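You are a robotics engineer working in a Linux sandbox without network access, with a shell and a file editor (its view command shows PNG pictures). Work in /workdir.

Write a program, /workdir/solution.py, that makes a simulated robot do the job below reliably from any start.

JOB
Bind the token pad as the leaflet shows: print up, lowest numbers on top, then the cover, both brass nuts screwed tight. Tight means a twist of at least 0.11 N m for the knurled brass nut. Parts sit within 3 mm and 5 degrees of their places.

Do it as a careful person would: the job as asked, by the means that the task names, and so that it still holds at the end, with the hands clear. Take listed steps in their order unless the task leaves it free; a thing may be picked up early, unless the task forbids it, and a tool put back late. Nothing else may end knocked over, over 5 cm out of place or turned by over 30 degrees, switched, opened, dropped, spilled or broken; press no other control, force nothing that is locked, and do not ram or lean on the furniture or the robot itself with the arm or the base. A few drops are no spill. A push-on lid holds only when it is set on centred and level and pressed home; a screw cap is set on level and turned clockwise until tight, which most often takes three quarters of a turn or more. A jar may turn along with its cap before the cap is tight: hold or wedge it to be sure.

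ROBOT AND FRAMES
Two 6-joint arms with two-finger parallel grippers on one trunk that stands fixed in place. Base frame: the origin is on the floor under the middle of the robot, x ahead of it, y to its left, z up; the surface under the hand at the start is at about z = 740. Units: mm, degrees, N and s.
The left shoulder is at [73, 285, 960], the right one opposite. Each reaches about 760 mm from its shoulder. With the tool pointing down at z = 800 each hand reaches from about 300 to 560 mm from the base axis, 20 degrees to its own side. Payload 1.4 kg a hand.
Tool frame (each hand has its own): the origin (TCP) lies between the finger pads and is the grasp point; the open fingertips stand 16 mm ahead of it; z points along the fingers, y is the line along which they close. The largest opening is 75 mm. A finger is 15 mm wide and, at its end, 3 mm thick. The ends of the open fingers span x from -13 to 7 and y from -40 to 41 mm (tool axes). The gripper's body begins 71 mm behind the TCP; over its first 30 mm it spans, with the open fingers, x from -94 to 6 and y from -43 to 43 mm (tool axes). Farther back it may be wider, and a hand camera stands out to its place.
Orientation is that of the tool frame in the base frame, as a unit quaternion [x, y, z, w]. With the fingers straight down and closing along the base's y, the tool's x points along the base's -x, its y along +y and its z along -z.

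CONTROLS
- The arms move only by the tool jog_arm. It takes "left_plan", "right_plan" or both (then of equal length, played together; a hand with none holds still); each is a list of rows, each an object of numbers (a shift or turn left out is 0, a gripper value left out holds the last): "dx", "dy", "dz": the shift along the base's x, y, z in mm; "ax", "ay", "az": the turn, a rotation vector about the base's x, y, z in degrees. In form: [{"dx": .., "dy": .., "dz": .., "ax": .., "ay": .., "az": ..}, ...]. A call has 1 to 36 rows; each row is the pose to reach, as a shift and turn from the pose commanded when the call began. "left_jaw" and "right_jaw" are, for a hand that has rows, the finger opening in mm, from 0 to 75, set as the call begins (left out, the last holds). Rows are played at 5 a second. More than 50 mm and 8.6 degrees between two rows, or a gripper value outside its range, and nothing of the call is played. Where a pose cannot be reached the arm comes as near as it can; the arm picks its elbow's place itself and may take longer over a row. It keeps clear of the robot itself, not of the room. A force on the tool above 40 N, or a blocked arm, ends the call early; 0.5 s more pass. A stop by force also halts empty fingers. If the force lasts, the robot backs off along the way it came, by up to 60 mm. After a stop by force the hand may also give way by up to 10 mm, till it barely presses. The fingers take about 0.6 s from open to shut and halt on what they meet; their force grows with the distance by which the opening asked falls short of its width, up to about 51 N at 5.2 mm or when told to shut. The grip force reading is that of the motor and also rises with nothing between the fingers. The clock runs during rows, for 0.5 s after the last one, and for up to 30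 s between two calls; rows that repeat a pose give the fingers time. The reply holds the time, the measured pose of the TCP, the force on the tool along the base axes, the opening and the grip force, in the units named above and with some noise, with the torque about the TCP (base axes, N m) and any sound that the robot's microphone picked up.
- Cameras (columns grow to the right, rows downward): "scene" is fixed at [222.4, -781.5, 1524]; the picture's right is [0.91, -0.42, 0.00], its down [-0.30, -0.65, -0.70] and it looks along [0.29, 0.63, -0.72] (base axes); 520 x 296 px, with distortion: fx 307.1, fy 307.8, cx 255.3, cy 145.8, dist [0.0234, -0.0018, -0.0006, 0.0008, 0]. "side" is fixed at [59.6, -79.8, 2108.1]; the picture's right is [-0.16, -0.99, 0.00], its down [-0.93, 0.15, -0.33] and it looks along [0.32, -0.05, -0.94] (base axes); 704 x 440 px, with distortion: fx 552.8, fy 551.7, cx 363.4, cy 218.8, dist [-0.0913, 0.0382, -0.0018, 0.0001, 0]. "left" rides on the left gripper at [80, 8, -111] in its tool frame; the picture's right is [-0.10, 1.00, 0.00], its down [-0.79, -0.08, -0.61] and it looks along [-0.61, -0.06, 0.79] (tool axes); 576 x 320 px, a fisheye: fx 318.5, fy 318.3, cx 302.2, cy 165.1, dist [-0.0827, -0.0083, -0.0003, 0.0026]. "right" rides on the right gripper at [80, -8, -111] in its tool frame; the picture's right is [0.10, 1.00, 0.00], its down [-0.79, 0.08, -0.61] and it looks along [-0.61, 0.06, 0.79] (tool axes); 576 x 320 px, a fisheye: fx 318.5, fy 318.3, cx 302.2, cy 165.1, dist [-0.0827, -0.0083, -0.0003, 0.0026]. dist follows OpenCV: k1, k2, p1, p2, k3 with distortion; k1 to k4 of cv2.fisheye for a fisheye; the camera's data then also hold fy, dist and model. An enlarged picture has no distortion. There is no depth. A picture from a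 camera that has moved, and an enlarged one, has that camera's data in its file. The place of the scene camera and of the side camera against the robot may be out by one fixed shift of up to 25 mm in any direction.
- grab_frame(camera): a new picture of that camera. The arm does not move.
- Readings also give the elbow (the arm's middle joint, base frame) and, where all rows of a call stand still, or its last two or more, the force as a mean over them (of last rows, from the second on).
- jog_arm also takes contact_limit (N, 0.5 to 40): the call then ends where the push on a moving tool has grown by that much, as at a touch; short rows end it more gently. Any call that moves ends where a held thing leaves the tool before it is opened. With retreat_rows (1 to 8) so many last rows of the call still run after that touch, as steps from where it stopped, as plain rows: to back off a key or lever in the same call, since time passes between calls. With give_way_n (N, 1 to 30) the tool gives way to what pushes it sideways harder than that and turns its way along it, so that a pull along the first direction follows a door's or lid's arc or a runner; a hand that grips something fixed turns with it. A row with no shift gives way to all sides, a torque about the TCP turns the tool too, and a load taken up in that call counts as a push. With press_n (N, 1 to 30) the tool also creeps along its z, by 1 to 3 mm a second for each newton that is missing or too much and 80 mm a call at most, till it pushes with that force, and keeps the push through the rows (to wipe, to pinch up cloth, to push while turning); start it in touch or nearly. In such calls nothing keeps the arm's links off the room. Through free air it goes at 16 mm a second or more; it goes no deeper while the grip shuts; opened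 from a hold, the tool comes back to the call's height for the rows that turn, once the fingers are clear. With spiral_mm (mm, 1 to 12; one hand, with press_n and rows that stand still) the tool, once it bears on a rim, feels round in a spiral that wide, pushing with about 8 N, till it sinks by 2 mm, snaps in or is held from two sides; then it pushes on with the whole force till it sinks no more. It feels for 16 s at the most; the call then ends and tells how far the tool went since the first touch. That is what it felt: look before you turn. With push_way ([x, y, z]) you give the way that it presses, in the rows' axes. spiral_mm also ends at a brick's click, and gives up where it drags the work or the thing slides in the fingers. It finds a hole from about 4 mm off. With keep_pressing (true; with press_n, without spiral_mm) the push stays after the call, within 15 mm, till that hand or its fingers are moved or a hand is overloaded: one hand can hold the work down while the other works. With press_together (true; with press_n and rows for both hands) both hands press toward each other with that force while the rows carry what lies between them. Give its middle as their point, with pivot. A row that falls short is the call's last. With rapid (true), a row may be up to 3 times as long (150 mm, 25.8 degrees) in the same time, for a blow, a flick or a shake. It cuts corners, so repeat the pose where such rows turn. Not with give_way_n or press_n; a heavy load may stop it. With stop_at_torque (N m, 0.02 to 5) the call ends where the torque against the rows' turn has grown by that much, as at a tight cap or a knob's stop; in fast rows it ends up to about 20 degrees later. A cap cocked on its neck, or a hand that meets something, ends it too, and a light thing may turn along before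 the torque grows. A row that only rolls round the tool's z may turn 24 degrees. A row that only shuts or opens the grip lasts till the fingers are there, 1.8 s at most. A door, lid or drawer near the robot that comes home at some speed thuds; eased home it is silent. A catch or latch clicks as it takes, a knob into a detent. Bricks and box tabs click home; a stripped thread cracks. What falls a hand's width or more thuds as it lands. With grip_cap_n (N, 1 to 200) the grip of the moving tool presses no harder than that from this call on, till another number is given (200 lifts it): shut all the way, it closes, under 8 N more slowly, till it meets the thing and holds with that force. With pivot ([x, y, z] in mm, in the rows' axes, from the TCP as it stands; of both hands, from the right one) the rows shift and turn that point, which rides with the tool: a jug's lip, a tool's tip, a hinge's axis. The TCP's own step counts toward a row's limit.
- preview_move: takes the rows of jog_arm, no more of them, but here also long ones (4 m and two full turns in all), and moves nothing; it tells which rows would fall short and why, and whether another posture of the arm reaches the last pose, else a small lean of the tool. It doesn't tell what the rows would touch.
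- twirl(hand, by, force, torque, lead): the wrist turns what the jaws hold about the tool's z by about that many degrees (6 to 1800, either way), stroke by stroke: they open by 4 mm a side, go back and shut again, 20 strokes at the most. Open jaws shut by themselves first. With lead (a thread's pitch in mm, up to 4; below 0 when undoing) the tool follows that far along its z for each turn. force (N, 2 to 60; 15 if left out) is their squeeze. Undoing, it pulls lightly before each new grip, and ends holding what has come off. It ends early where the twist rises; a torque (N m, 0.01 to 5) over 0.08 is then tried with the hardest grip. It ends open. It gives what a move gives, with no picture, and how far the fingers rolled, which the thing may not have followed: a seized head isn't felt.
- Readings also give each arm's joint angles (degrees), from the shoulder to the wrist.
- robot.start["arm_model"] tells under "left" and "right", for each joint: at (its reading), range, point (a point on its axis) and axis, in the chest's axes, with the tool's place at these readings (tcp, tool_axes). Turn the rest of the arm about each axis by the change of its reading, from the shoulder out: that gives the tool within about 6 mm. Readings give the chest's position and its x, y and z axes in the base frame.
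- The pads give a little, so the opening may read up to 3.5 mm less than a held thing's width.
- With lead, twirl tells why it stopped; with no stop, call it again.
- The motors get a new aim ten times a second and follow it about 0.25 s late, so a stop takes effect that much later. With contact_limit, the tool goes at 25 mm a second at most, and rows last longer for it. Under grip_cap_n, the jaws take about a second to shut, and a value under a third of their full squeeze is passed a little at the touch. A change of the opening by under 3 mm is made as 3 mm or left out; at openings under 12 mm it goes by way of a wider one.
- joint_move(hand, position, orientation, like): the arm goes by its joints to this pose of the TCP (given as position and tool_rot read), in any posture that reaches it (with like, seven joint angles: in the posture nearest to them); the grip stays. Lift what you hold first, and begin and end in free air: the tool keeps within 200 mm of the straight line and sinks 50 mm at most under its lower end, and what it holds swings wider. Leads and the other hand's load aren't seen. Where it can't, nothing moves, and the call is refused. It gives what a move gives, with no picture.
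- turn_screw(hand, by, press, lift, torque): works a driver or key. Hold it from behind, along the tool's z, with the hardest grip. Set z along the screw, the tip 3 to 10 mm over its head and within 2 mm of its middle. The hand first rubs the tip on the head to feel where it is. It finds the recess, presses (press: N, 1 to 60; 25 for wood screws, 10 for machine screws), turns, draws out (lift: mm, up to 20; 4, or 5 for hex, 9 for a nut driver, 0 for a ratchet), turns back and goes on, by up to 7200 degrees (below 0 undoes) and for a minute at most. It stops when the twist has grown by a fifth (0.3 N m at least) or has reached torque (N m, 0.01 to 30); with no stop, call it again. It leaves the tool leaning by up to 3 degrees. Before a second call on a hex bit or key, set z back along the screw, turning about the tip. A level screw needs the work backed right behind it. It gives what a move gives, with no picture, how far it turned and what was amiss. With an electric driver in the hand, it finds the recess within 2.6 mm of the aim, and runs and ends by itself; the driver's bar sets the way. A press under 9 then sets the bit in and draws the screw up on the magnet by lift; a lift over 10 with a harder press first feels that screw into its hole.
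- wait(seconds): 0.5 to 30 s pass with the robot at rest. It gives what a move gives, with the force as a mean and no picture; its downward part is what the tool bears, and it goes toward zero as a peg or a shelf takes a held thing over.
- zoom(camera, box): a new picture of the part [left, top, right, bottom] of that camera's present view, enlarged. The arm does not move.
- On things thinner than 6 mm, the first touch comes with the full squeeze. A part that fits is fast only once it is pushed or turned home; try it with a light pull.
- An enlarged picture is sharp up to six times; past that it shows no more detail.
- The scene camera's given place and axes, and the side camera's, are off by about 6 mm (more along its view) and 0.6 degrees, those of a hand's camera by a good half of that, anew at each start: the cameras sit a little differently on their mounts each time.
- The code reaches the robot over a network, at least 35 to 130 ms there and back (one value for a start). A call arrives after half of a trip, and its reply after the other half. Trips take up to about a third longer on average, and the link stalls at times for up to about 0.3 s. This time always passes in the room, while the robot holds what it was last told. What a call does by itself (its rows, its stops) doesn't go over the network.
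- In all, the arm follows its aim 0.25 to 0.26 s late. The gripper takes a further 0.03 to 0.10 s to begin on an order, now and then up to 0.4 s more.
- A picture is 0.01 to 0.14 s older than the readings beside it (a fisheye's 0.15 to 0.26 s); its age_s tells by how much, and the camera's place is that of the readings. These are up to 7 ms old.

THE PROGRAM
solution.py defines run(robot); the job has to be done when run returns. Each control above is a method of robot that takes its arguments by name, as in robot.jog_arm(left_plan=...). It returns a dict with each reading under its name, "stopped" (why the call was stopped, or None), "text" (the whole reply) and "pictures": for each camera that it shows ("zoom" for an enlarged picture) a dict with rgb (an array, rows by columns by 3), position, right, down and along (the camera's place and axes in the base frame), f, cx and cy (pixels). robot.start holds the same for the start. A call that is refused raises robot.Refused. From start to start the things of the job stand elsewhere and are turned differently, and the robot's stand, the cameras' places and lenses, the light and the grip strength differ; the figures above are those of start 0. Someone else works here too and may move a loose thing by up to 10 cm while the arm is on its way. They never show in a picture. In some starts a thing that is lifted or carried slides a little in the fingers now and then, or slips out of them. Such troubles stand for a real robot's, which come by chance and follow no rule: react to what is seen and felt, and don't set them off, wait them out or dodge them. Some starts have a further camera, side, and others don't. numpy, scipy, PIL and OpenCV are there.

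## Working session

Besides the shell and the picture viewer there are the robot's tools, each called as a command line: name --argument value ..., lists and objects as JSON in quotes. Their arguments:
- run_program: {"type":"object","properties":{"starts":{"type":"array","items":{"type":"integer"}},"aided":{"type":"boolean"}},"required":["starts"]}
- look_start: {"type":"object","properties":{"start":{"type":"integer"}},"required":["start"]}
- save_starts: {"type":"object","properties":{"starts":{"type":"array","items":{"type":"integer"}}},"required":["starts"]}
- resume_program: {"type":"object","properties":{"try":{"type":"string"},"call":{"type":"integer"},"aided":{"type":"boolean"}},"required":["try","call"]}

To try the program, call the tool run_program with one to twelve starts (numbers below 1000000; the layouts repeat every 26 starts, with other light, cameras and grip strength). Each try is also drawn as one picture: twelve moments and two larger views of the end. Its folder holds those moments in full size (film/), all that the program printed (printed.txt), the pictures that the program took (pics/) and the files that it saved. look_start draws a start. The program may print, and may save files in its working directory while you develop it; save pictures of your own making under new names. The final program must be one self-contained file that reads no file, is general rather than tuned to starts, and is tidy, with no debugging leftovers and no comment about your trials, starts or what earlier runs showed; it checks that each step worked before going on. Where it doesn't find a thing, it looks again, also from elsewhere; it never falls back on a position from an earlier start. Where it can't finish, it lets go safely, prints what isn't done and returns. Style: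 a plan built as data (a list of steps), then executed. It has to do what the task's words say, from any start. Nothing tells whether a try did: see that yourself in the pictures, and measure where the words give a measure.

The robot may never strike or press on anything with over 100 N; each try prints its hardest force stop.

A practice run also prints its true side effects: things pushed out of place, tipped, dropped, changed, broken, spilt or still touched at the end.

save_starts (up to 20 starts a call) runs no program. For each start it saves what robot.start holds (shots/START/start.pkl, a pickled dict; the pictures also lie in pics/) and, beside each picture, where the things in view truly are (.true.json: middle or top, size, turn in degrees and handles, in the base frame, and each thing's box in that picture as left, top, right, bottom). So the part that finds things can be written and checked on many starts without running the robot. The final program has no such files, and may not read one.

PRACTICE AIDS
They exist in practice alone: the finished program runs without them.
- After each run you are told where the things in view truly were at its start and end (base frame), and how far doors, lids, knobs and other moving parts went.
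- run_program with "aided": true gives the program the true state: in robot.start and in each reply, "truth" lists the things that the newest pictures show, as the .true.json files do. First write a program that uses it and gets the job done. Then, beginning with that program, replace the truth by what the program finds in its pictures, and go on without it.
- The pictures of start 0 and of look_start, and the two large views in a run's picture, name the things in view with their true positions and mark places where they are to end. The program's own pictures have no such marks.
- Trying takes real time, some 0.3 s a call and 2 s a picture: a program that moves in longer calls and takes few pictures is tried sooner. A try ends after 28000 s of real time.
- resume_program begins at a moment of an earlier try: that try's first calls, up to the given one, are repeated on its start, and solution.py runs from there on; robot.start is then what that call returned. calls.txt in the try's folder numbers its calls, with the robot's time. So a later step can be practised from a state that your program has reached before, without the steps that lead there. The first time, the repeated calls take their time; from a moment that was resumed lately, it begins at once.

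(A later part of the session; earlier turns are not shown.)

```bash
cd /workdir && cat src/g_work.py
```

```text
# ---------------------------------------------------------- handling parts

GRIP, HARD_GRIP = 20.0, 200.0
VANTAGES = np.array(list(itertools.product(range(-120, 121, 10), range(-120, 121, 10), (0, 20, 40))))


def sight_nut(arm, guess, normal=UP):
    return fit_nut(arm.look(apply(guess, nut_points(14)), at_load=True), guess, normal)


def inspect(arm):
    """Measures how the part sits in the hand; gives how far it is from where it was taken to sit."""
    before = arm.held
    guess = arm.tool() @ before
    if tilt_of(guess) > 50:
        return None
    if arm.part == "nut":
        frame = sight_nut(arm, guess, unit(np.cross(UP, arm.tool()[:3, 1])))
    else:
        view = arm.look(apply(guess, slab_corners(12)), at_load=True)
        fit = fit_slab(view, arm.part, arm.tool() @ before, (30, 30, 20, 12, 12, 20), 48)
        fit = fit_slab(view, arm.part, fit.frame, (10, 10, 10, 5, 5, 5), 8)
        debug_fit(arm, view, arm.part, fit)
        frame = fit.frame if fit.good else None
    if frame is None:
        return None
    arm.carry(arm.part, inverse(arm.tool()) @ frame)
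    debug('inhand', difference(inverse(before) @ arm.held, np.eye(4)))
    return np.linalg.norm(arm.load - apply(before, body_of(arm.part)), axis=1).max()


def line_up(bench, name, frame, move):
    """Looks at the part from close by and brings the hand just above it; gives its frame."""
    arm, planned = move.arm, frame
    for gap in (18, 0):
        frame = bench.measure(arm, name, frame)
        if frame is None or distance(frame, planned) > 14 or abs(wrap(yaw_of(frame) - yaw_of(planned))) > 7:
            raise Trouble(f"the {name} isn't where it was")
        if gap:
            arm.straight(frame @ move.stance @ pose(gap * UP) @ move.grip)
    miss = difference(arm.tool(), frame @ move.stance @ pose(18 * UP) @ move.grip)
    if np.linalg.norm(miss[:2]) > (1.2 if name == "nut" else 2.0) or np.linalg.norm(miss[3:]) > 1.2:
        arm.settle(frame @ move.stance @ pose(12 * UP) @ move.grip, [[0, 0, 16]], 1.0 if name == "nut" else 1.6)
    return frame


def gripped(name, frame, move):
    """The frame of a part after the fingers have shut on it: they turn a slab square, or stand a propped one up."""
    if name == "nut":
        seen = sight_nut(move.arm, frame)
        return frame if seen is None else seen
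    width, diagonal = move.arm.reading("width"), np.hypot(WIDTH, THICKNESS[name])
    if width > WIDTH - 1.5 or abs(frame[2, 1]) < 0.1:
        return frame @ move.stance @ pose(rot=turn(UP, 0.7 * wrap(2 * yaw_of(move.grip)) / 2))
    lean = np.degrees(np.arccos(WIDTH / diagonal) + np.arccos(width / diagonal))
    stood = frame @ move.stance @ pose(rot=turn((1, 0, 0), np.copysign(lean, frame[2, 1])))
    return shifted(stood, (foot_of(name, frame) - foot_of(name, stood)) * UP)


def take(bench, name, frame, move):
    """Picks the part up, if it still lies where the move expects it."""
    arm = move.arm
    bench.go(arm, arm.raised(frame @ move.stance @ move.grip))
    arm.release()
    if tilt_of(frame) < 50:
        frame = line_up(bench, name, frame, move)
    target = frame @ move.stance @ move.grip
    arm.straight(target, 4)
    debug('at grasp', difference(arm.tool(), target), arm.reading('wrist_force'))
    for _ in range(3):
        if arm.tool()[2, 3] > target[2, 3] + 1.5:
            arm.straight(shifted(arm.tool(), -2.2 * UP))
    if arm.tool()[2, 3] > target[2, 3] + 3:
        raise Trouble(f"the fingers don't get down beside the {name}")
    arm.jaws(0, grip_cap_n=HARD_GRIP if name == "nut" else GRIP)
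    debug('shut', difference(arm.tool(), target), arm.reading('width'), arm.reading('grip_force'))
    arm.carry(name, inverse(arm.tool()) @ gripped(name, frame, move))
    if not arm.has_hold():
        arm.release()
        raise Trouble(f"the fingers haven't got the {name}")
    bench.forget(name, frame)
    arm.straight(shifted(arm.tool(), 20 * UP), 5)
    arm.rise()
    inspect(arm)


def grip_of(arm):
    """The tool in the frame of the part that it holds."""
    return inverse(righted(arm.part, arm.tool() @ arm.held)) @ arm.tool()


def fingertips(arm):
    return np.array([(x, y * arm.reading("width") / 2, 16) for x in (-8, 7) for y in (-1, 1)])


def overhang(arm):
    """How far the fingertips reach below the held part."""
    return -apply(inverse(arm.held), fingertips(arm))[:, 2].min() - height_of(arm.part)


def set_down(bench, arm, end):
    """Lowers the part to that frame and lets it go; gives the frame at which it is then found.
    A slab that is held on edge is tipped onto its back."""
    name, target = arm.part, end @ grip_of(arm)
    lowest = apply(target, np.vstack([arm.load, fingertips(arm)]))[:, 2].min()
    target = shifted(target, (foot_of(name, end) - lowest) * UP)
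    if arm.tool()[2, 3] > target[2, 3] + 50:
        arm.straight(shifted(target, 14 * UP), 10)
    if arm.tool()[2, 3] > target[2, 3] + 1:
        arm.straight(target, 3)
    debug('lowered', difference(arm.tool(), target), arm.reading('wrist_force'))
    frame = arm.tool() @ arm.held
    if tilt_of(frame) < 16:
        sink(arm, arm.tool()[2, 3] - target[2, 3] + 0.5, 3)
    arm.release()
    if abs(frame[2, 1]) > 0.75:
        arm.straight(shifted(arm.tool(), (TABLE + 58 - arm.tool()[2, 3]) * UP), 7)
        arm.straight(shifted(arm.tool(), -55 * unit(frame[:3, 2] * [1, 1, 0])), 5)
    arm.straight(shifted(arm.tool(), 20 * UP), 7)
    arm.rise()
    if tilt_of(end) > 90:
        end = levelled(shifted(end, 52 * unit(end[:3, 2] * [1, 1, 0])), TABLE + height_of(name))
    bench.note(name, end)
    frame = bench.measure(arm, name, end)
    return bench.locate(name, end) if frame is None else frame


def lay_down(bench, arm, spots):
    """Sets the part down on the first of these spots that the hand gets at; gives its frame."""
    grip, obstacles = grip_of(arm), bench.obstacles(arm.part, arm.tool() @ arm.held)
    spots = spots[np.minimum(arm.margin(spots @ grip), arm.margin(arm.raised(spots @ grip))) > 1]
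    if not len(spots):
        raise Trouble(f"there is no room to lay the {arm.part} down")
    spot = next((spot for spot in spots[:200] if clearance(spot @ grip, obstacles) > 5), spots[0])
    bench.go(arm, arm.raised(spot @ grip))
    inspect(arm)
    return set_down(bench, arm, spot)


def drag(arm, shift):
    """Moves the tool by that much, adding what friction swallows."""
    start, length = arm.tool(), np.linalg.norm(shift)
    for step in (length + 5, 7, 7, 7, 7):
        if (arm.tool() - start)[:3, 3] @ unit(shift) < length:
            arm.straight(shifted(arm.tool(), step * unit(shift)), 4)
    debug('drag', shift, (arm.tool() - start)[:3, 3], arm.reading('wrist_force'))


def rub(bench, arm, tool, depth, shifts, give=0.0):
    """Presses the shut fingertips on what lies under that pose, and moves them by one shift after the other.
    They follow it down as far as it may give way."""
    bench.go(arm, arm.raised(tool))
    arm.jaws(0, grip_cap_n=GRIP)
    arm.straight(shifted(tool, 6 * UP), 5)
    arm.straight(shifted(tool, -depth * UP), 2)
    debug('rub', difference(arm.tool(), tool), arm.reading('wrist_force'))
    for shift in shifts:
        while tool[2, 3] - give + 3 < arm.tool()[2, 3] and arm.reading("wrist_force")[2] < 4 and depth < give + 16:
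            arm.straight(shifted(arm.tool(), -4 * UP), 2)
            depth += 4
        drag(arm, shift)
    arm.straight(shifted(arm.tool(), (depth + 20) * UP), 6)
    let_go(bench)


def slide(bench, name, frame, costs_at):
    """Drags a part over the table to where that function's costs are low; gives its frame.
    The fuller the pad, the harder the fingertips bear on it."""
    move = best_slide(bench, name, frame, costs_at)
    if move is None:
        raise Trouble(f"no hand gets at the {name} where it lies")
    end = levelled(move.ends[0], move.ends[0, 2, 3])
    depth = 12 + (4 * bench.stack.index(name) if name in bench.stack else 0)
    rub(bench, move.arm, frame @ move.grip, depth, [(end - frame)[:3, 3]])
    bench.forget(name, frame)
    bench.note(name, end)
    return bench.locate(name, end)


def nudge(bench, point, shifts):
    """Pushes a nut at that point with the shut fingertips, by the first of these shifts that is handy."""
    obstacles = bench.obstacles("nut", pose(point))
    ranks, yaws, pitches = np.transpose(list(itertools.product(range(len(shifts)), (-90, 90), (0, 20, 40))))
    ways = unit(np.array(shifts)[ranks])
    strokes = np.array(shifts)[ranks] + 10 * ways
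    starts = np.array([pointing(point - 20 * way, np.degrees(np.arctan2(way[1], way[0])) + yaw, pitch) @ pose(-16 * UP)
                       for way, yaw, pitch in zip(ways, yaws, pitches)])
    costs = efforts(bench.arms, starts, np.eye(4)[None], 60)[..., 0] + pitches + 20 * ranks
    costs[:, [min(clearance(shifted(start, share * stroke), obstacles, 0) for share in (0, 0.5, 1)) < 2
              for start, stroke in zip(starts, strokes)]] = np.inf
    if not np.isfinite(costs).any():
        raise Trouble("no hand gets at the nut where it lies")
    hand, best = np.unravel_index(costs.argmin(), costs.shape)
    arm = bench.arms[hand]
    debug('nudge', arm.hand, point, ways[best])
    bench.go(arm, arm.raised(starts[best]))
    arm.jaws(0, grip_cap_n=GRIP)
    arm.reach(starts[best], 4, 1.5)
    drag(arm, strokes[best])
    arm.rise()
    arm.release()


def topple(bench, frame):
    """Tips over a nut that stands on its rim; gives its frame."""
    middle, axis = apply(frame, -NUT_HEIGHT / 2 * UP), frame[:3, 2]
    way = axis * np.sign(axis @ (middle - bench.pad()[:3, 3])) * np.sign(bench.pad()[2, 3] - middle[2])
    aslant = [turn(UP, side * yaw) @ way * 40 for yaw in (45, 70, 90, 115) for side in (1, -1)]
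    nudge(bench, middle + 7 * UP, [14 * way, -14 * way, *aslant])
    return bench.locate("nut", frame)


def fetch(bench, name, frame, goals, goal_costs):
    """Gets the part into a hand that can take it to one of the goals; gives that arm."""
    for _ in range(6):
        if name == "nut" and tilt_of(frame) > 45:
            frame = topple(bench, frame)
            continue
        move, last = next_move(bench, name, frame, goals, goal_costs)
        if move is None:
            frame = slide(bench, name, frame, lambda ends: grasp_costs(bench, name, ends))
            continue
        take(bench, name, frame, move)
        if last:
            return move.arm
        frame = lay_down(bench, move.arm, move.ends)
    raise Trouble(f"the {name} doesn't come to lie handily")


def vantage(bench, arm, tool, heads):
    """A pose near that one from which the camera sees these post heads past the load. If it can be helped,
    no nut lies behind them, and the camera hasn't looked from there in vain."""
    tools = shifted(np.tile(tool, (len(VANTAGES), 1, 1)), VANTAGES)
    local = (heads - tools[:, None, :3, 3]) @ tool[:3, :3]
    eye = arm.lens.pose[:3, 3]
    sights = eye + np.linspace(0.2, 1, 40)[:, None, None, None] * (local - eye)
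    free = outside([*gripper_hulls(float(arm.reading("width"))), arm.load], sights).min((0, 2)) > 7
    shown = arm.lens.shows(arm.lens.project(local), 12).all(1)
    costs = np.where(free & shown & (arm.margin(tools) > 5), np.linalg.norm(VANTAGES, axis=1), np.inf)
    if not np.isfinite(costs).any():
        raise Trouble("the posts can't be seen past the hand")
    eyes = apply(tool, eye) + VANTAGES
    for nut in bench.nuts:
        aside = np.cross(apply(nut, -NUT_HEIGHT / 2 * UP) - heads, unit(heads - eyes[:, None]))
        costs += 8 * np.maximum(24 - np.linalg.norm(aside, axis=2).min(1), 0)
    for spot in bench.blind_spots:
        costs += 25 * (np.linalg.norm(eyes - spot, axis=1) < 22)
    return tools[costs.argmin()]


def sight_head(arm, head, within=np.inf):
    """Where a post's head is, or None if none shows so near to that point."""
    frame = fit_post(arm.look(apply(pose(head), revolved([(13, -6), (13, 10)]))), pose(head))
    return None if frame is None or distance(frame, pose(head)) > within else frame[:3, 3]


def sight_posts(arm, heads):
    """A level frame midway between the posts' heads, set like the pad's; None if they aren't about there."""
    seen = [sight_head(arm, head) for head in heads]
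    if any(point is None for point in seen):
        return None
    eye, span = arm.eye(), seen[1] - seen[0]
    middle = eye + (np.mean(seen, 0) - eye) * np.linalg.norm(HOLES[1] - HOLES[0]) / np.linalg.norm(span)
    debug('posts', np.linalg.norm(span), middle - heads.mean(0))
    if abs(middle[2] - heads[0, 2]) > 3.5:
        return None
    return flat_pose(*middle, np.degrees(np.arctan2(span[1], span[0]))) @ pose(-HOLES.mean(0))


def recheck_pad(bench, arm):
    """After the posts didn't show where they should: either the pad has moved, or this is no place to look from."""
    bench.blind_spots.append(arm.eye())
    if bench.measure(arm, bench.stack[-1], bench.pad()) is None:
        bench.locate(bench.stack[-1], bench.pad())


def sink(arm, depth, slack):
    """Goes straight down by that much, unless the hand falls behind by more than the slack."""
    goal, behind = arm.tool()[2, 3] - depth, 0.0
    while arm.tool()[2, 3] > goal + 0.7 and behind < slack:
        before = arm.tool()
        step = np.clip(before[2, 3] - goal, 2.5, 6)
        arm.straight(shifted(before, -step * UP), 1.3)
        gained = before[2, 3] - arm.tool()[2, 3]
        behind += max(step - gained, -1)
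        debug('sink', round(step, 1), difference(arm.tool(), before)[:3], arm.reading('wrist_force'))
        if gained < step / 2 and arm.reading("wrist_force")[2] > 4.5:
            break


def let_go(bench):
    """Empties both hands, laying down what they still hold, and lifts them clear."""
    for arm in bench.arms:
        name = arm.part
        if name:
            frame = levelled(arm.tool() @ arm.held, TABLE + height_of(name))
            if arm.has_hold():
                arm.rise()
                spots, costs = free_spots(bench, name, frame)
                costs = costs + efforts([arm], spots, grip_of(arm)[None]).ravel() + 0.1 * distance(spots, frame)
                lay_down(bench, arm, spots[np.argsort(costs)])
            else:
                bench.note(name, frame)
        arm.carry(None)
        arm.push(0)
        arm.release()
        arm.rise()
```

```bash
cd /workdir && cat src/h_stack.py src/i_nuts.py src/j_main.py
```

```text
# ------------------------------------------------------ building the stack

def bring_pad_near(bench):
    """Drags the pad to a better place if the hands can't work on it where it is."""
    for _ in range(4):
        if np.isfinite(site_costs(bench, bench.pad()[None])[0]):
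            return
        top = bench.stack[-1]
        slide(bench, top, bench.locate(top, bench.pad()), lambda ends: 3 * site_costs(bench, ends))
    raise Trouble("the pad lies out of the hands' reach")


def place_board(bench):
    """Leaves the back board where it lies, unless the hands would work there at the limit of their reach."""
    for _ in range(3):
        frame = bench.locate("board", bench.slabs.get("board"))
        cost = site_costs(bench, frame[None])[0]
        debug('site', cost)
        if cost < 30:
            return
        spots, costs = free_spots(bench, "board", frame)
        costs += 3 * site_costs(bench, spots) + 0.1 * distance(spots, frame)
        move = best_move(bench, "board", frame, spots, costs, False)
        if move is None or site_costs(bench, move.ends[:1])[0] > cost - 15:
            break
        take(bench, "board", frame, move)
        lay_down(bench, move.arm, move.ends)
    bring_pad_near(bench)


def hovering(arm, pad):
    """The tool's pose that has the held slab a little above the posts of a pad."""
    return levelled(pad, TABLE + POST_TOP + THICKNESS[arm.part] + 18) @ inverse(arm.held)


def close_in(bench, arm, posts):
    """Both posts show only from far aside, and the arm's readings are exact only over short ways. So this
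    sights the nearer post again from close by; gives the corrected frame, or None if the post isn't there."""
    tool = hovering(arm, posts)
    head = min(apply(posts, HOLES), key=lambda head: np.linalg.norm(head - apply(tool, arm.lens.pose[:3, 3])))
    arm.travel(vantage(bench, arm, tool, head[None]))
    seen = sight_head(arm, head, 8)
    debug('close', None if seen is None else seen - head, (arm.tool() - tool)[:3, 3], unit(head - arm.eye()))
    return None if seen is None else shifted(posts, seen - head)


def aim_at_posts(bench, arm):
    """Looks past the held slab for the posts; gives the frame between their heads."""
    top = bench.stack[-1]
    for _ in range(4):
        bench.go(arm, vantage(bench, arm, hovering(arm, bench.pad()), bench.heads()))
        if inspect(arm) is None:
            raise Trouble(f"the {arm.part} can't be made out in the hand")
        posts = sight_posts(arm, bench.heads())
        posts = None if posts is None else close_in(bench, arm, posts)
        if posts is not None:
            bench.slabs[top] = levelled(posts, bench.level(top))
            return posts
        recheck_pad(bench, arm)
    raise Trouble("the posts can't be made out")


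def descent(name, way):
    """The frames that a slab goes through against that of the posts' heads, and how deep its holes must get.
    A hole's lower edge catches where a post's thread ends, if it rubs there. So a wad leans, and pushes
    the posts along the way it leans: then they only touch the holes' upper edges."""
    def at(depth, leaning, pushed):
        middle, lean = HOLES.mean(0), from_rotvec([5 * leaning, 3 * way * leaning, 0])
        place = pose(middle + [2.5 * way * pushed, -2.5 * pushed, -depth], lean)
        return place @ pose(THICKNESS[name] * UP - middle)

    if name == "cover":
        return [at(depth, 0, 0) for depth in (*np.arange(-4.5, 6), 6, 6)], 3.0
    frames = [at(depth, 1, np.clip((depth - 4) / 8, 0, 1)) for depth in range(-7, 14)]
    return frames + [at(14, 0.6, 1), at(15, 0.3, 1), at(16, 0, 1), at(16, 0, 1)], 11.0


def back_out(arm, depths):
    """Takes the slab off the posts with its deeper end first, lest it jam there and lift the pad."""
    high, low = apply(arm.tool() @ arm.held, HOLES)[np.argsort(depths)]
    angle = 1.4 * np.degrees(np.ptp(depths) / np.linalg.norm(low - high))
    arm.straight(pose(high, turn(np.cross(low - high, UP), angle)) @ pose(-high) @ arm.tool(), 1.5)
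    arm.straight(shifted(arm.tool(), 25 * UP), 3)


def thread(bench, arm):
    """Brings the held slab's holes over the posts and down on them."""
    name = arm.part
    for number, skew in enumerate((0, 0, 0.7, -0.7)):
        posts = aim_at_posts(bench, arm) @ flat_pose(0, 0, 0, skew)
        frames, needed = descent(name, (-1) ** (number + len(bench.stack)))
        for _ in range(3):
            if overhang(arm) + THICKNESS[name] < min(2.5, THICKNESS[name] / 3):
                raise Trouble(f"the {name} has slid to the fingers' ends")
            arm.settle(posts @ frames[0] @ inverse(arm.held), apply(arm.held, HOLES), 0.5)
            slid = inspect(arm)
            if slid is not None and slid < 1.2:
                break
        arm.play([posts @ frame @ inverse(arm.held) for frame in frames[1:]])
        seen = inspect(arm) is not None
        depths = posts[2, 3] - apply(arm.tool() @ arm.held, HOLES - THICKNESS[name] * UP)[:, 2]
        debug('RESULT', name, 'PASS' if depths.min() > needed else 'FAIL', depths, arm.reading('wrist_force'))
        if seen and depths.min() > min(needed, posts[2, 3] - bench.pad()[2, 3] - overhang(arm) - 2):
            return
        back_out(arm, depths)
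    raise Trouble(f"the {name} doesn't go onto the posts")


def seat_gap(bench, name, frame):
    """How far a slab's holes are above their place on the pad."""
    return apply(frame, HOLES)[:, 2].max() - bench.pad(THICKNESS[name])[2, 3]


def lies_flat(bench, name, frame, gap=2.2, tilt=1.6):
    debug('seat', name, apply(frame, HOLES)[:, 2] - bench.pad(THICKNESS[name])[2, 3], tilt_of(frame), bench.on_posts(frame))
    return seat_gap(bench, name, frame) < gap and tilt_of(frame) < tilt


def rub_down(bench, name, frame, length):
    """Rubs a slab that hangs on the posts to and fro with the fingertips, so that it drops; gives its frame."""
    spot, give = apply(frame, (0, (12 if name == "cover" else 20) - length, 0)), seat_gap(bench, name, frame)
    tools = np.array([pointing(spot + 16 * UP, yaw_of(frame) + yaw) for yaw in range(0, 360, 30)])
    tools = tools[[clearance(shifted(tool, -give * UP), bench.heads(), 0) > 4 for tool in tools]]
    costs = efforts(bench.arms, tools, np.eye(4)[None], 40)[..., 0]
    if not np.isfinite(costs).any():
        return frame
    hand, way = np.unravel_index(costs.argmin(), costs.shape)
    strokes = [length * heading(yaw_of(frame) + yaw) for yaw in (90, 270, 0, 180, 90, 270)]
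    rub(bench, bench.arms[hand], tools[way], 6, strokes, give)
    return bench.locate(name, frame)


def shows_posts(bench, name, frame):
    """Whether both posts show in a slab's holes. Its place doesn't tell: it may lie just beside them,
    and the pad may have been moved."""
    if not bench.on_posts(frame) and seat_gap(bench, name, frame) < -2.2:
        return False
    unseen = [0, 1]
    for arm, tool in itertools.islice(bench.overlooks(frame[:3, 3]), 4):
        bench.go(arm, tool)
        slab = bench.measure(arm, name, frame)
        unseen = [post for post in unseen if slab is None or sight_head(arm, bench.heads(slab)[post], 6) is None]
        debug('unseen', name, unseen)
        if not unseen:
            return True
    return False


def comes_home(bench, name, frame):
    """Whether a slab ends flat on the pad with the posts through it, after a rub if it hangs on them.
    The cover's last bit may be left to the nuts."""
    for length in (3, 7):
        if bench.on_posts(frame) and not is_propped(frame) and not lies_flat(bench, name, frame):
            frame = rub_down(bench, name, frame, length)
    slack = dict(gap=4.5, tilt=4.8) if name == "cover" else {}
    return lies_flat(bench, name, frame, **slack) and shows_posts(bench, name, frame)


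def stack(bench, name):
    """Puts a slab over the posts, flat on what is there already."""
    bring_pad_near(bench)
    if not comes_home(bench, name, bench.locate(name, bench.slabs.get(name))):
        arm = fetch(bench, name, bench.slabs[name], bench.pad(THICKNESS[name])[None], np.zeros(1))
        thread(bench, arm)
        seat = levelled(arm.tool() @ arm.held, bench.pad(THICKNESS[name])[2, 3])
        bench.slabs[bench.stack[-1]] = shifted(seat, -THICKNESS[name] * UP)
        if not comes_home(bench, name, set_down(bench, arm, seat)):
            raise Trouble(f"the {name} doesn't lie flat on the pad")
    del bench.slabs[bench.stack[-1]]
    bench.stack.append(name)


# ------------------------------------------------------------------- nuts

THREAD_START = TABLE + POST_TOP - 2.2 + NUT_HEIGHT
PITCH = 1.0
STROKE = 180.0
HOLD_DOWN = 26.0        # the press that keeps the pad from turning along with a tight nut
FLEX = 0.14             # how much lower the tool reads for each newton of that press


def rolled(frame, centre, degrees):
    """The pose, turned clockwise about the upright through that point."""
    return pose(centre, turn(UP, -degrees)) @ pose(-centre) @ frame


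def roll_range(arm, centre):
    """The headings between which the hand can turn clockwise about a nut there."""
    ends = []
    for way in (1, -1):
        yaws = arm.azimuth(centre) + way * np.arange(0, 112, 4)
        tools = np.array([[pointing(centre + rise * UP, yaw) for yaw in yaws] for rise in (4, 24)])
        ends.append(yaws[max(np.cumprod(arm.margin(tools).min(0) > 4).sum() - 1, 0)])
    return ends


def hand_heading(arm, centre):
    middle = arm.azimuth(centre)
    return middle + wrap(yaw_of(arm.tool()) + 180 - middle)


def nut_top(bench, post):
    """The height of a nut's top, by the turns that it has made."""
    return max(THREAD_START - PITCH * bench.turns[post], bench.pad(NUT_HEIGHT)[2, 3])


def nuts_on_posts(bench):
    """Looks the pad over; gives the tops of the nuts on its posts, by post, and notes the loose ones."""
    cover = bench.locate("cover", bench.pad())
    arm = min(bench.arms, key=lambda arm: distance(arm.tool(), cover))
    bench.nuts, found = [nut for nut in bench.nuts if nut[2, 3] < cover[2, 3]], {}
    for guess in search_pad(arm.look(apply(cover, slab_corners(16, (0, 18)))), cover):
        post = np.linalg.norm(apply(cover, HOLES) - guess[:3, 3], axis=1).argmin()
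        hole = apply(cover, HOLES[post])
        near = np.linalg.norm((guess[:3, 3] - hole)[:2]) < 14
        nut = (fit_nut if near else fit_loose_nut)(arm.look(apply(guess, nut_points(14))), guess)
        sight = (guess if nut is None else nut)[:3, 3] - arm.eye()
        top = arm.eye() + sight * ((hole - arm.eye())[:2] @ sight[:2]) / (sight[:2] @ sight[:2])
        debug('on post', post, top - hole)
        if np.linalg.norm((top - hole)[:2]) < 4 and 6 < top[2] - hole[2] < 24:
            found[post] = top
        elif near and bench.turns[post] < 1:
            nudge(bench, np.array([*guess[:2, 3], TABLE + POST_TOP + 4]),
                  [turn(UP, yaw) @ unit((guess[:3, 3] - hole) * [1, 1, 0]) * 14 for yaw in (0, -30, 30)])
            raise Trouble("a nut lay against a post")
        elif nut is not None:
            bench.note("nut", levelled(nut, bench.pad(NUT_HEIGHT)[2, 3]))
    return found


def set_nut(bench, arm, post):
    """Sets the held nut on the post's end; gives its middle. Once there it may have caught the thread,
    so the hand keeps hold of it but doesn't lift it again."""
    for _ in range(4):
        head = bench.heads()[post]
        tool = pointing(head, arm.azimuth(head) + 60)
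        over = shifted(tool, head + (NUT_HEIGHT + 18) * UP - (tool @ arm.held)[:3, 3])
        bench.go(arm, vantage(bench, arm, over, head[None]))
        if inspect(arm) is None or overhang(arm) + NUT_HEIGHT < 1.5:
            raise Trouble("the nut doesn't sit well in the fingers")
        seen = sight_head(arm, head, 8)
        if seen is not None:
            break
        recheck_pad(bench, arm)
    else:
        raise Trouble("the post can't be made out")
    for _ in range(3):
        arm.settle(shifted(tool, seen + (NUT_HEIGHT + 4) * UP - (tool @ arm.held)[:3, 3]), arm.held[None, :3, 3], 0.5)
        slid = inspect(arm)
        if slid is not None and slid < 1.2:
            break
    goal = shifted(arm.tool(), -12 * UP)
    arm.straight(goal, 1.2)
    debug('RESULT nut', seen + NUT_HEIGHT * UP - (arm.tool() @ arm.held)[:3, 3], arm.reading('wrist_force'))
    arm.pushed, bench.turns[post] = max(arm.tool()[2, 3] - goal[2, 3], 0), 0.0
    centre = np.array([*(arm.tool() @ arm.held)[:2, 3], THREAD_START])
    arm.carry(None)
    return centre


def turn_back(arm, centre):
    """Lets the nut go, lifts the fingers off it and turns back for the next stroke."""
    arm.push(0)
    now = hand_heading(arm, centre)
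    span = min(STROKE, 90 * ((roll_range(arm, centre)[0] + 6 - now) // 90))
    above = pointing(centre + 24 * UP, now)
    turning = [rolled(above, centre, -angle) for angle in np.linspace(0, span, int(abs(span) / 7.7) + 2)]
    arm.play([arm.tool()] * 2 + approach(arm.tool(), above, 2) + turning + turning[-1:], 44)


def grip_nut(arm, centre):
    """Takes the nut on a post by its upper half, from above; gives its middle."""
    nut = sight_nut(arm, pose(centre))
    if nut is None or distance(nut, pose(centre)) > 14:
        raise Trouble("the nut isn't on its post")
    middle = np.array([*nut[:2, 3], centre[2]])
    target = pointing(middle + 11.5 * UP, hand_heading(arm, centre))
    arm.reach(target, 4, 2.0)
    width = arm.jaws(0, grip_cap_n=HARD_GRIP)
    debug('regrip', middle - centre, difference(arm.tool(), target)[:3], width)
    if not -5 < width - 2 * NUT_RADIUS < 3:
        raise Trouble("the fingers have missed the nut")
    return middle


def roll(bench, arm, post, centre, degrees, **options):
    """Turns the gripped nut clockwise; gives its middle, and whether the turn was cut short."""
    tool, before = arm.tool(), hand_heading(arm, centre)
    angles = np.linspace(0, degrees, max(int(degrees / 7.7) + 2, 4))[1:]
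    stopped = arm.play([rolled(tool, centre, angle) for angle in angles], **options)
    turned = before - hand_heading(arm, centre)
    bench.turns[post] += turned / 360
    drift = (arm.tool() - rolled(tool, centre, turned))[:2, 3]
    return np.array([*centre[:2] + drift, nut_top(bench, post)]), stopped


def twist(arm, count):
    """The torque that the hand turns clockwise with, as a mean of so many readings."""
    moments = [arm.reading("moment")[2]]
    for _ in range(count - 1):
        arm.link.call("wait", seconds=0.5)
        moments.append(arm.reading("moment")[2])
    return np.mean(moments)


def hold_down(arm):
    for _ in range(4):
        missing = HOLD_DOWN - arm.reading("wrist_force")[2]
        if missing > 4:
            arm.push(min(arm.pushed + min(missing, 16), 70))


def tighten(bench, arm, post, centre, room, idle):
    """Turns on in small steps, holding the pad down through the nut; gives its middle and whether it is
    tight, which is when the torque exceeds that of the freely running nut by enough."""
    torque = 0.0
    for _ in range(int(room // 10)):
        hold_down(arm)
        centre, before = roll(bench, arm, post, centre, 10)[0], torque
        gap = arm.tool()[2, 3] + FLEX * arm.reading("wrist_force")[2] - 16 - bench.pad()[2, 3]
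        torque = twist(arm, 1) - idle
        torque = twist(arm, 6) - idle if torque > 0.05 else torque
        debug('tighten', round(bench.turns[post], 2), 'torque', round(torque, 3), 'gap', round(gap, 1), arm.reading('width'), arm.reading('wrist_force'), arm.tool()[:3, 3], round(arm.pushed))
        if gap < 1.5:
            break   # fingertips that rub on the cover would falsify the torque
        if torque > 0.16 or min(torque, before) > 0.13:
            return centre, True
    return centre, False


def run_down(bench, arm, post, centre):
    """Turns the gripped nut stroke by stroke till it is tight."""
    idle, free_turns = [0.08], (THREAD_START - bench.pad(NUT_HEIGHT)[2, 3]) / PITCH - 0.6
    for _ in range(24):
        last = max(roll_range(arm, centre)[1], arm.azimuth(centre) - STROKE / 2 - 6)
        span = min(hand_heading(arm, centre) - last, 360 * (free_turns - bench.turns[post]))
        if span > 15:
            arm.push(11)
            centre, stopped = roll(bench, arm, post, centre, span, stop_at_torque=0.14)
            debug('stroke', round(span), round(bench.turns[post], 2), centre, arm.tool()[2, 3].round(1), arm.reading('width'), arm.reading('wrist_force'), arm.reading('moment'))
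            idle += [] if stopped else [twist(arm, 2)]
        room = hand_heading(arm, centre) - last
        if room > 30:
            centre, tight = tighten(bench, arm, post, centre, room, np.median(idle))
            if tight:
                return
        turn_back(arm, centre)
        centre = grip_nut(arm, centre)
    raise Trouble("the nut turns and turns without getting tight")


def screw(bench, post):
    """Screws a nut tight on that post."""
    bring_pad_near(bench)
    top = nuts_on_posts(bench).get(post)
    costs = turning_costs(bench.arms, bench.heads()[[post]])
    if top is None:
        hint = min(bench.nuts, key=lambda nut: distance(nut, bench.pad()), default=None)
        goals = np.array([flat_pose(*bench.heads()[post] + NUT_HEIGHT * UP, yaw) for yaw in range(0, 360, 20)])
        arm = fetch(bench, "nut", bench.locate("nut", hint), goals, costs)
        centre = set_nut(bench, arm, post)
    else:
        arm, centre = bench.arms[costs.argmin()], np.array([*top[:2], nut_top(bench, post)])
        bench.go(arm, pointing(centre + 30 * UP, min(roll_range(arm, centre)[0], arm.azimuth(centre) + STROKE / 2)))
        centre = grip_nut(arm, centre)
    run_down(bench, arm, post, centre)
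    let_go(bench)
    top = nuts_on_posts(bench).get(post)
    if top is None or top[2] > bench.slabs["cover"][2, 3] + NUT_HEIGHT + 4:
        raise Trouble("the nut isn't down on the cover")


# ---------------------------------------------------------------- the plan

def withdraw(bench):
    let_go(bench)
    for arm in bench.arms:
        bench.park(arm)


Step = collections.namedtuple("Step", "title action arguments")
PLAN = [
    Step("find the parts", Bench.survey, ()),
    Step("lay the back board within easy reach", place_board, ()),
    *[Step(f"put the {name} wad on the posts", stack, (name,)) for name in WADS],
    Step("put the cover on", stack, ("cover",)),
    Step("screw the first nut tight", screw, (0,)),
    Step("screw the second nut tight", screw, (1,)),
    Step("take the hands away", withdraw, ()),
]


def carry_out(bench, step, tries=8):
    """Does a step; after a trouble it empties the hands and starts the step anew."""
    for number in range(tries):
        try:
            if number:
                let_go(bench)
            step.action(bench, *step.arguments)
            checkpoint(bench, step.title.split()[2] + str(PLAN.index(step)))
            return True
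        except (Trouble, ValueError, LookupError, cv2.error) as trouble:
            print(f"Trouble: {trouble}")
    return False


def run(robot):
    bench = Bench(robot)
    for number, step in enumerate(PLAN):
        if not carry_out(bench, step):
            carry_out(bench, PLAN[-1], 3)
            print("Not done: " + "; ".join(step.title for step in PLAN[number:-1] or PLAN[-1:]))
            return
    print("Done: the pad is bound")
```

```bash
cd /workdir && cat src/d_robot.py
```

```text
# ------------------------------------------------------------- calibration

class Trouble(Exception):
    """A step didn't go as planned."""


class Calibration:
    """Kalman filter over the errors of both arms' readings and the places of the slabs that they see."""

    # joint offsets, the sag of four joints, shift and tilt of the arm's foot, turn of the camera
    USUAL = [0.0, 0.4, 0.2, 0.0, 0.0, 0.0] + [0.35, 0.3, 0.6, -0.6] + [0, 0, 1] + [0.0, -0.9] + [0.0, 0.0, 0.0]
    SPREAD = [0.6, 0.7, 0.7, 3.0, 1.8, 3.0] + [0.4, 0.6, 0.4, 0.5] + [2, 2, 2] + [0.5, 0.4] + [0.3, 0.4, 0.3]
    NOISE = np.array([1.0, 1.0, 0.6, 0.2, 0.2, 0.25])

    def __init__(self):
        size = len(self.SPREAD)
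        self.slots = {hand: size * i + np.arange(size) for i, hand in enumerate(HANDS)}
        self.slots.update({name: 2 * size + 3 * i + np.arange(3) for i, name in enumerate(THICKNESS)})
        self.covariance = np.diag(np.square(self.SPREAD * 2 + [0.0] * 3 * len(THICKNESS)))
        self.state = np.array(self.USUAL * 2 + [0.0] * 3 * len(THICKNESS))
        self.placed, self.sightings = set(), collections.Counter()

    def observe(self, arm, view, name, fit, level):
        """Takes in a slab seen lying level with its top at that height; one that has moved starts anew."""
        in_tool = inverse(arm.truly(view.posture)) @ fit.frame
        noise = 4 * fit.covariance + np.diag(self.NOISE ** 2)
        own, place = self.slots[arm.hand], self.slots[name]
        used = np.concatenate([own, place])

        def misfit(values):
            seen = arm.truly(view.posture, values[:-3]) @ in_tool
            return difference(seen, flat_pose(*values[-3:-1], level, values[-1]))

        for anew in ([False, True] if name in self.placed else [True]):
            state, covariance = self.state.copy(), self.covariance.copy()
            if anew:
                state[place] = *fit.frame[:2, 3], yaw_of(fit.frame)
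                covariance[place] = covariance[:, place] = 0
                covariance[place, place] = 300.0 ** 2
            estimate, slopes = state, np.zeros((6, len(state)))
            for _ in range(3):
                error = misfit(estimate[used])
                slopes[:, used] = np.transpose([misfit(estimate[used] + step) - error
                                                for step in 0.01 * np.eye(len(used))]) / 0.01
                error = error + slopes @ (state - estimate)
                weight = np.linalg.inv(slopes @ covariance @ slopes.T + noise)
                gain = covariance @ slopes.T @ weight
                estimate = state - gain @ error
            debug('cal', arm.hand, name, anew, error, round(error @ weight @ error, 1))
            if error @ weight @ error < 22:
                self.state, self.covariance = estimate, covariance - gain @ slopes @ covariance
                self.covariance = (self.covariance + self.covariance.T) / 2
                self.placed.add(name)
                self.sightings[arm.hand] += 1
                return


# -------------------------------------------------------------------- arms

ROW_KEYS = ("dx", "dy", "dz", "ax", "ay", "az")
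OPEN = 75.0
SAFE = TABLE + POST_TOP + 17
STAND_EDGE = np.array([178.0, 858.0])       # x and z of the robot's stand, which the hands keep clear of
BULGES, BULGE_RADII = np.array([(-50.0, 0, -76), (80, 0, -115)]), np.array([55.0, 10.0])    # gripper body, camera
ZEROED_AT = np.array([370.0, 0.0, 900.0])   # from the floor under an arm's foot: where its position reads true
ELBOW_SHARE = 8.5       # the most of that zeroing that falls on the elbow: a stretched arm gets only a part
FINGERTIP = np.array([5.5, 1.65, 14.2])
CAMERA_HULL = np.array([(x, y, z) for x, z in ((98, -108), (68, -92), (0, -150), (90, -140)) for y in (-28, 28)], float)


def approach(start, end, count):
    """Rows that wait at one pose, go evenly to the other and wait there."""
    return [between(start, end, i / count) for i in range(count + 1)] + [end]


class Link:
    """The robot and its latest readings."""

    def __init__(self, robot):
        self.robot, self.readings, self.still = robot, robot.start, False

    def call(self, control, **arguments):
        try:
            reply = getattr(self.robot, control)(**arguments)
        except self.robot.Refused as refusal:
            raise Trouble(f"{control} was refused: {refusal}") from None
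        if "left_position" in reply:
            self.readings, self.still = reply, False
        return reply


class Arm:
    """One arm with its camera. Poses are true ones, as far as the calibration knows them."""

    def __init__(self, link, hand, calibration):
        start = link.robot.start
        self.link, self.hand, self.calibration = link, hand, calibration
        self.side = 1 if hand == "left" else -1
        self.kinematics = Kinematics(start["arm_model"][hand], np.array(start["chest position"]))
        self.zeroed = self.kinematics.solve(pointing(self.kinematics.base * [1, 1, 0] + ZEROED_AT, 0))
        self.lens = View(start["pictures"][hand])
        self.lens.pose = inverse(self.read_pose()) @ self.lens.pose
        self.mount_shift, self.cast, self.pushed = np.zeros(3), None, 0.0
        self.carry(None)

    def carry(self, name, held=None):
        """Notes what the hand holds, and its frame in the tool's."""
        self.part, self.held = name, held
        self.floor = TABLE + 34 if name == "board" else SAFE
        self.load = np.zeros((0, 3)) if name is None else apply(held, body_of(name))

    def has_hold(self):
        lean = np.arcsin(abs(self.held[1, 2]))
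        expected = 2 * NUT_RADIUS if self.part == "nut" else WIDTH * np.cos(lean) + THICKNESS[self.part] * np.sin(lean)
        excess = self.reading("width") - expected
        return -5 < excess < (1 if self.part == "nut" else 9) and self.reading("grip_force") > 4

    def reading(self, name):
        return np.array(self.link.readings[f"{self.hand}_{name}"], float)

    def read_pose(self):
        return pose(self.reading("position"), Rotation.from_quat(self.reading("tool_rot")).as_matrix())

    def posture(self):
        return self.kinematics.solve(self.read_pose())

    def errors(self):
        return self.calibration.state[self.calibration.slots[self.hand]]

    @staticmethod
    def bends(posture, errors):
        bends = errors[:6] + np.sin(np.radians(posture)) * np.pad(errors[6:10], 1)
        bends[..., 1:4] = np.cumsum(bends[..., 1:4], -1)
        return bends

    def bent(self, posture, errors):
        return self.kinematics.forward(posture + self.bends(posture, errors)) @ pose(rot=from_rotvec(errors[15:]))

    def foot(self, errors):
        """The tilt and shift of the whole arm that make up for its joints' errors at one place."""
        tilt = pose(self.kinematics.base, from_rotvec([*errors[13:15], 0])) @ pose(-self.kinematics.base)
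        miss = self.kinematics.forward(self.zeroed) - tilt @ self.bent(self.zeroed, errors)
        return shifted(tilt, errors[10:13] + miss[:3, 3])

    def granted(self, posture, motion):
        """As much of a motion of the foot as the arm gets in this posture."""
        share = ELBOW_SHARE / np.maximum(self.kinematics.elbow_need(posture, motion), ELBOW_SHARE)
        return np.eye(4) + share[..., None, None] * (motion - np.eye(4))

    def truly(self, posture, errors=None):
        """Where the tool is while the motors read this posture."""
        errors = self.errors() if errors is None else errors
        return self.granted(posture, self.foot(errors)) @ self.bent(posture, errors)

    def posture_for(self, frames, rounds=6):
        """What the motors read while the tool is at these poses."""
        errors = self.errors()
        frames = frames @ pose(rot=from_rotvec(-errors[15:]))
        part = whole = inverse(self.foot(errors))
        for _ in range(rounds):
            true = self.kinematics.solve(part @ frames)
            posture = true - self.bends(true - self.bends(true, errors), errors)
            part, before = self.granted(posture, whole), part
            if np.allclose(part, before, atol=0.05):
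                break
        return posture

    def as_read(self, frame):
        """The pose that the readings give while the tool is at this one."""
        posture = self.posture_for(frame)
        return shifted(self.kinematics.forward(posture), frame[:3, 3] - self.truly(posture)[:3, 3])

    def margin(self, frames):
        """How well the arm keeps from its limits at these poses, and the hand from the robot's stand.
        Where the arm gets only a part of its zeroing, it counts as near a limit."""
        beyond, posture = np.maximum(apply(frames, BULGES)[..., ::2] - STAND_EDGE, 0), self.posture_for(frames, 3)
        room = (np.linalg.norm(beyond, axis=-1) - BULGE_RADII).min(-1)
        spare = ELBOW_SHARE - self.kinematics.elbow_need(posture, self.foot(self.errors()))
        return np.min([self.kinematics.margin(posture), room / 2, np.maximum(14 + 4 * spare, 6)], 0)

    def tool(self):
        return self.truly(self.posture())

    def eye(self):
        return apply(self.tool(), self.lens.pose[:3, 3] + self.mount_shift)

    def azimuth(self, point):
        offset = np.asarray(point)[:2] - self.kinematics.base[:2]
        return np.degrees(np.arctan2(offset[1], offset[0]))

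    def radius(self, point):
        return np.linalg.norm((point - self.kinematics.base)[:2])

    def radial(self, azimuth, radius, height, pitch):
        """A tool pose in the arm's own plane; azimuths count toward the other arm."""
        yaw = -self.side * azimuth
        return pointing((self.kinematics.base + radius * heading(yaw)) * [1, 1, 0] + height * UP, yaw, pitch)

    def raised(self, frames, extra=0.0):
        """The poses, lifted till the hand and its load are above all that stands on the table."""
        points = np.vstack([*gripper_hulls(OPEN), CAMERA_HULL, self.load])
        lowest = apply(frames, points)[..., 2].min(-1)
        return shifted(frames, np.maximum(self.floor + extra - lowest, 0)[..., None] * UP)

    # ---- motion

    def play(self, frames, jaw=None, **options):
        """Goes through the poses, a row each; what the tool trails its command by is made up for."""
        path = [self.tool()]
        for frame in frames:
            last, step = path[-1], difference(frame, path[-1])
            count = int(max(np.linalg.norm(step[:3]) / 46, np.linalg.norm(step[3:]) / 8)) + 1
            path += [between(last, frame, (i + 1) / count) for i in range(count)]
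        if jaw is not None:
            options[f"{self.hand}_jaw"] = float(jaw)
        for first in range(1, len(path), 36):
            start = self.as_read(self.tool())
            rows = [dict(zip(ROW_KEYS, difference(self.as_read(frame), start).round(3).tolist()))
                    for frame in path[first:first + 36]]
            reply = self.link.call("jog_arm", **{f"{self.hand}_plan": rows}, **options)
            if "out of reach" in reply["text"]:
                debug('SHORT', [l for l in reply["text"].splitlines() if "out of reach" in l])
            if self.part and not self.has_hold():
                raise Trouble(f"the {self.part} slipped from the {self.hand} hand")
            if reply["stopped"]:
                debug('STOPPED', reply["stopped"])
                self.pushed = 0.0
                return reply["stopped"]
        return None

    def straight(self, target, step=15.0, **options):
        start = self.tool()
        change = difference(target, start)
        count = int(min(np.ceil(max(np.linalg.norm(change[:3]) / step, np.linalg.norm(change[3:]) / 5, 1)), 34))
        return self.play([between(start, target, (i + 1) / count) for i in range(count)] + [target], **options)

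    def reach(self, target, step, tolerance):
        """Goes straight to a pose, and adds what the joints' friction has swallowed."""
        for _ in range(3):
            self.straight(target, step)
            if distance(self.tool(), target) < tolerance:
                return

    def push(self, depth):
        """Keeps the command that far below the tool, which then bears down with about 0.9 N a millimetre."""
        if abs(depth - self.pushed) > 1:
            shift, self.pushed = (self.pushed - depth) * UP, depth
            self.straight(shifted(self.tool(), shift), 4)

    def jaws(self, opening, **options):
        """Sets the fingers and waits for them; gives the opening that they reached."""
        if self.play([self.tool()] * 6, opening, **options):
            self.play([self.tool()] * 6, opening, **options)
        return float(self.reading("width"))

    def release(self):
        self.carry(None)
        if self.reading("width") < OPEN - 4:
            self.jaws(OPEN)

    def backed_off(self, target, lift):
        """A pose from which every joint comes to the target from its usual side, taking up its play."""
        return self.truly(self.posture_for(shifted(target, lift * UP)) + [2.0, 0, 0, 0, 1.8, 1.8])

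    def rise(self):
        target = self.raised(self.tool(), 4)
        if target[2, 3] > self.tool()[2, 3] + 8:
            if self.margin(target) < -3:
                target = shifted(target, -15 * heading(self.azimuth(target[:3, 3])))
            self.straight(target)

    def travel(self, target):
        """Goes by the joints to a pose, above all that stands on the table."""
        if self.margin(target) < -2:
            raise Trouble(f"the {self.hand} hand can't reach that far")
        near = self.backed_off(target, 18 if self.margin(shifted(target, 18 * UP)) > 2 else 0)
        for _ in range(4):
            self.rise()
            start, end = self.posture(), self.posture_for(near)
            path = np.array([self.truly(start + share * (end - start)) for share in np.linspace(0, 1, 161)])
            path = self.raised(path, -4)
            rows = np.cumsum([0] + [max(np.linalg.norm(step[:3]) / 40, np.linalg.norm(step[3:]) / 7)
                                    for step in map(difference, path[1:], path)])
            shares = np.linspace(0, 1, int(1.3 * rows[-1]) + 3)[1:]
            eased = shares - 0.3 * np.sin(2 * np.pi * shares) / (2 * np.pi)
            frames = [*path[np.searchsorted(rows, eased * rows[-1]).clip(0, 160)], *approach(near, target, 4)]
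            stopped = self.play(frames)
            miss = difference(self.tool(), target)
            if not stopped and np.linalg.norm(miss[:3]) < 12 and np.linalg.norm(miss[3:]) < 3 and miss[2] > -5:
                return
            debug('travel miss', miss)
        raise Trouble(f"the {self.hand} hand doesn't get to where it should")

    def settle(self, target, points, tolerance, tries=10):
        """Comes down to a pose again and again, till these points of the tool frame are near enough.
        The joints stick and slip, so each time they start well back and arrive from the same side."""
        swing = True
        for attempt in range(tries):
            tool = self.tool()
            aim = target if swing else shifted(tool, 0.7 * (apply(target, points) - apply(tool, points)).mean(0))
            above, aside = shifted(aim, 26 * UP), self.backed_off(aim, 26)
            frames = [between(tool, above, 0.4), between(tool, above, 0.8), above]
            if swing:
                frames += [aside, *approach(aside, shifted(aim, 8 * UP), 3), above]
            self.play(frames + approach(above, aim, 7))
            miss = apply(self.tool(), points) - apply(target, points)
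            debug('settle', swing, miss.ravel())
            allowed = tolerance * (1 + attempt / tries)
            if np.linalg.norm(miss[:, :2], axis=1).max() < allowed and abs(miss[:, 2].mean()) < 1.0 + allowed:
                return
            overshot = -miss.mean(0) @ heading(self.posture()[0] + 90)
            turned = difference(self.tool(), target)[3:]
            swing = overshot > 0.7 * allowed or abs(turned[2]) > 0.7 * allowed or np.linalg.norm(turned) > 0.9

    # ---- the camera

    def hold_still(self):
        for _ in range(4):
            if self.link.still:
                return
            before = self.read_pose()
            self.link.call("wait", seconds=0.5)
            self.link.still = distance(before, self.read_pose()) < 0.6

    def look(self, points=None, at_load=False):
        """An enlarged picture of these points, or else a wide one."""
        self.hold_still()
        tool, middle, half = self.tool(), np.zeros(2), 0.95
        if points is not None:
            local = apply(inverse(tool @ shifted(self.lens.pose, self.mount_shift)), points)
            flat = np.clip(local[:, :2] / np.maximum(local[:, 2:], 20), -1.3, 1.3)
            middle = (flat.min(0) + flat.max(0)) / 2
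            middle[1] = np.clip(middle[1], -0.52, 0.5)
            half = np.clip(abs(flat - middle).max() + 0.03, 0.1, half)
        ends = self.lens.project(apply(self.lens.pose, [[*(middle + [side * half, 0]), 1] for side in (-1, 1)]))
        height, width = self.lens.rgb.shape[:2]
        left = int(np.clip(ends[0, 0], 0, width - 50))
        right = int(np.clip(ends[1, 0], left + 48, width - 1))
        row = int(np.clip(ends[:, 1].mean(), 11, height - 12))
        view = View(self.link.call("zoom", camera=self.hand, box=[left, row - 10, right, row + 10])["pictures"]["zoom"])
        view.posture, view.in_tool = self.posture(), inverse(self.read_pose()) @ view.pose
        hulls = gripper_hulls(float(self.reading("width"))) + ([self.load] if len(self.load) and not at_load else [])
        self.cast = read_colours(self.place(view), self.cast, [apply(tool, hull) for hull in hulls]).cast
        debug_view(self, view, hulls)
        return view

    def place(self, view):
        """Gives a view its pose by the present calibration."""
        view.pose = self.truly(view.posture) @ shifted(view.in_tool, self.mount_shift)
        return view

    def sight_fingertips(self):
        """How far the camera sits from its given place, by where the open fingertips show; None if unclear."""
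        tips = np.array([(FINGERTIP + [0, self.reading("width") / 2, 0]) * [1, side, 1] for side in (-1, 1)])
        tool = self.tool()
        view = self.look(apply(tool, tips * [1, 1.7, 1]))
        pixels = [fingertip(view, tool @ pose(tip)) for tip in tips]
        if any(pixel is None for pixel in pixels):
            return None
        rays = np.array([view.ray(pixel) for pixel in pixels]) @ tool[:3, :3]
        across = np.eye(3) - rays[:, :, None] * rays[:, None]
        eye, misfit = np.linalg.lstsq(np.vstack(across), (across @ tips[:, :, None]).ravel(), rcond=None)[:2]
        debug('tips', self.hand, eye - view.in_tool[:3, 3], misfit)
        return eye - view.in_tool[:3, 3] if misfit[0] < 0.6 else None

    def calibrate_camera(self):
        shifts = []
        for azimuth, radius in itertools.product((25, 40, 10, 32), (330, 380, 290)):
            self.travel(self.radial(azimuth, radius, 900, 0))
            shift = self.sight_fingertips()
            if shift is None:
                continue
            agreeing = [other for other in shifts if np.linalg.norm(other - shift) < 0.8]
            shifts.append(shift)
            self.mount_shift = np.mean(agreeing + [shift], 0) if agreeing else np.median(shifts, 0)
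            if agreeing:
                return
        if not shifts:
            raise Trouble(f"the {self.hand} camera doesn't make out its fingertips")
```

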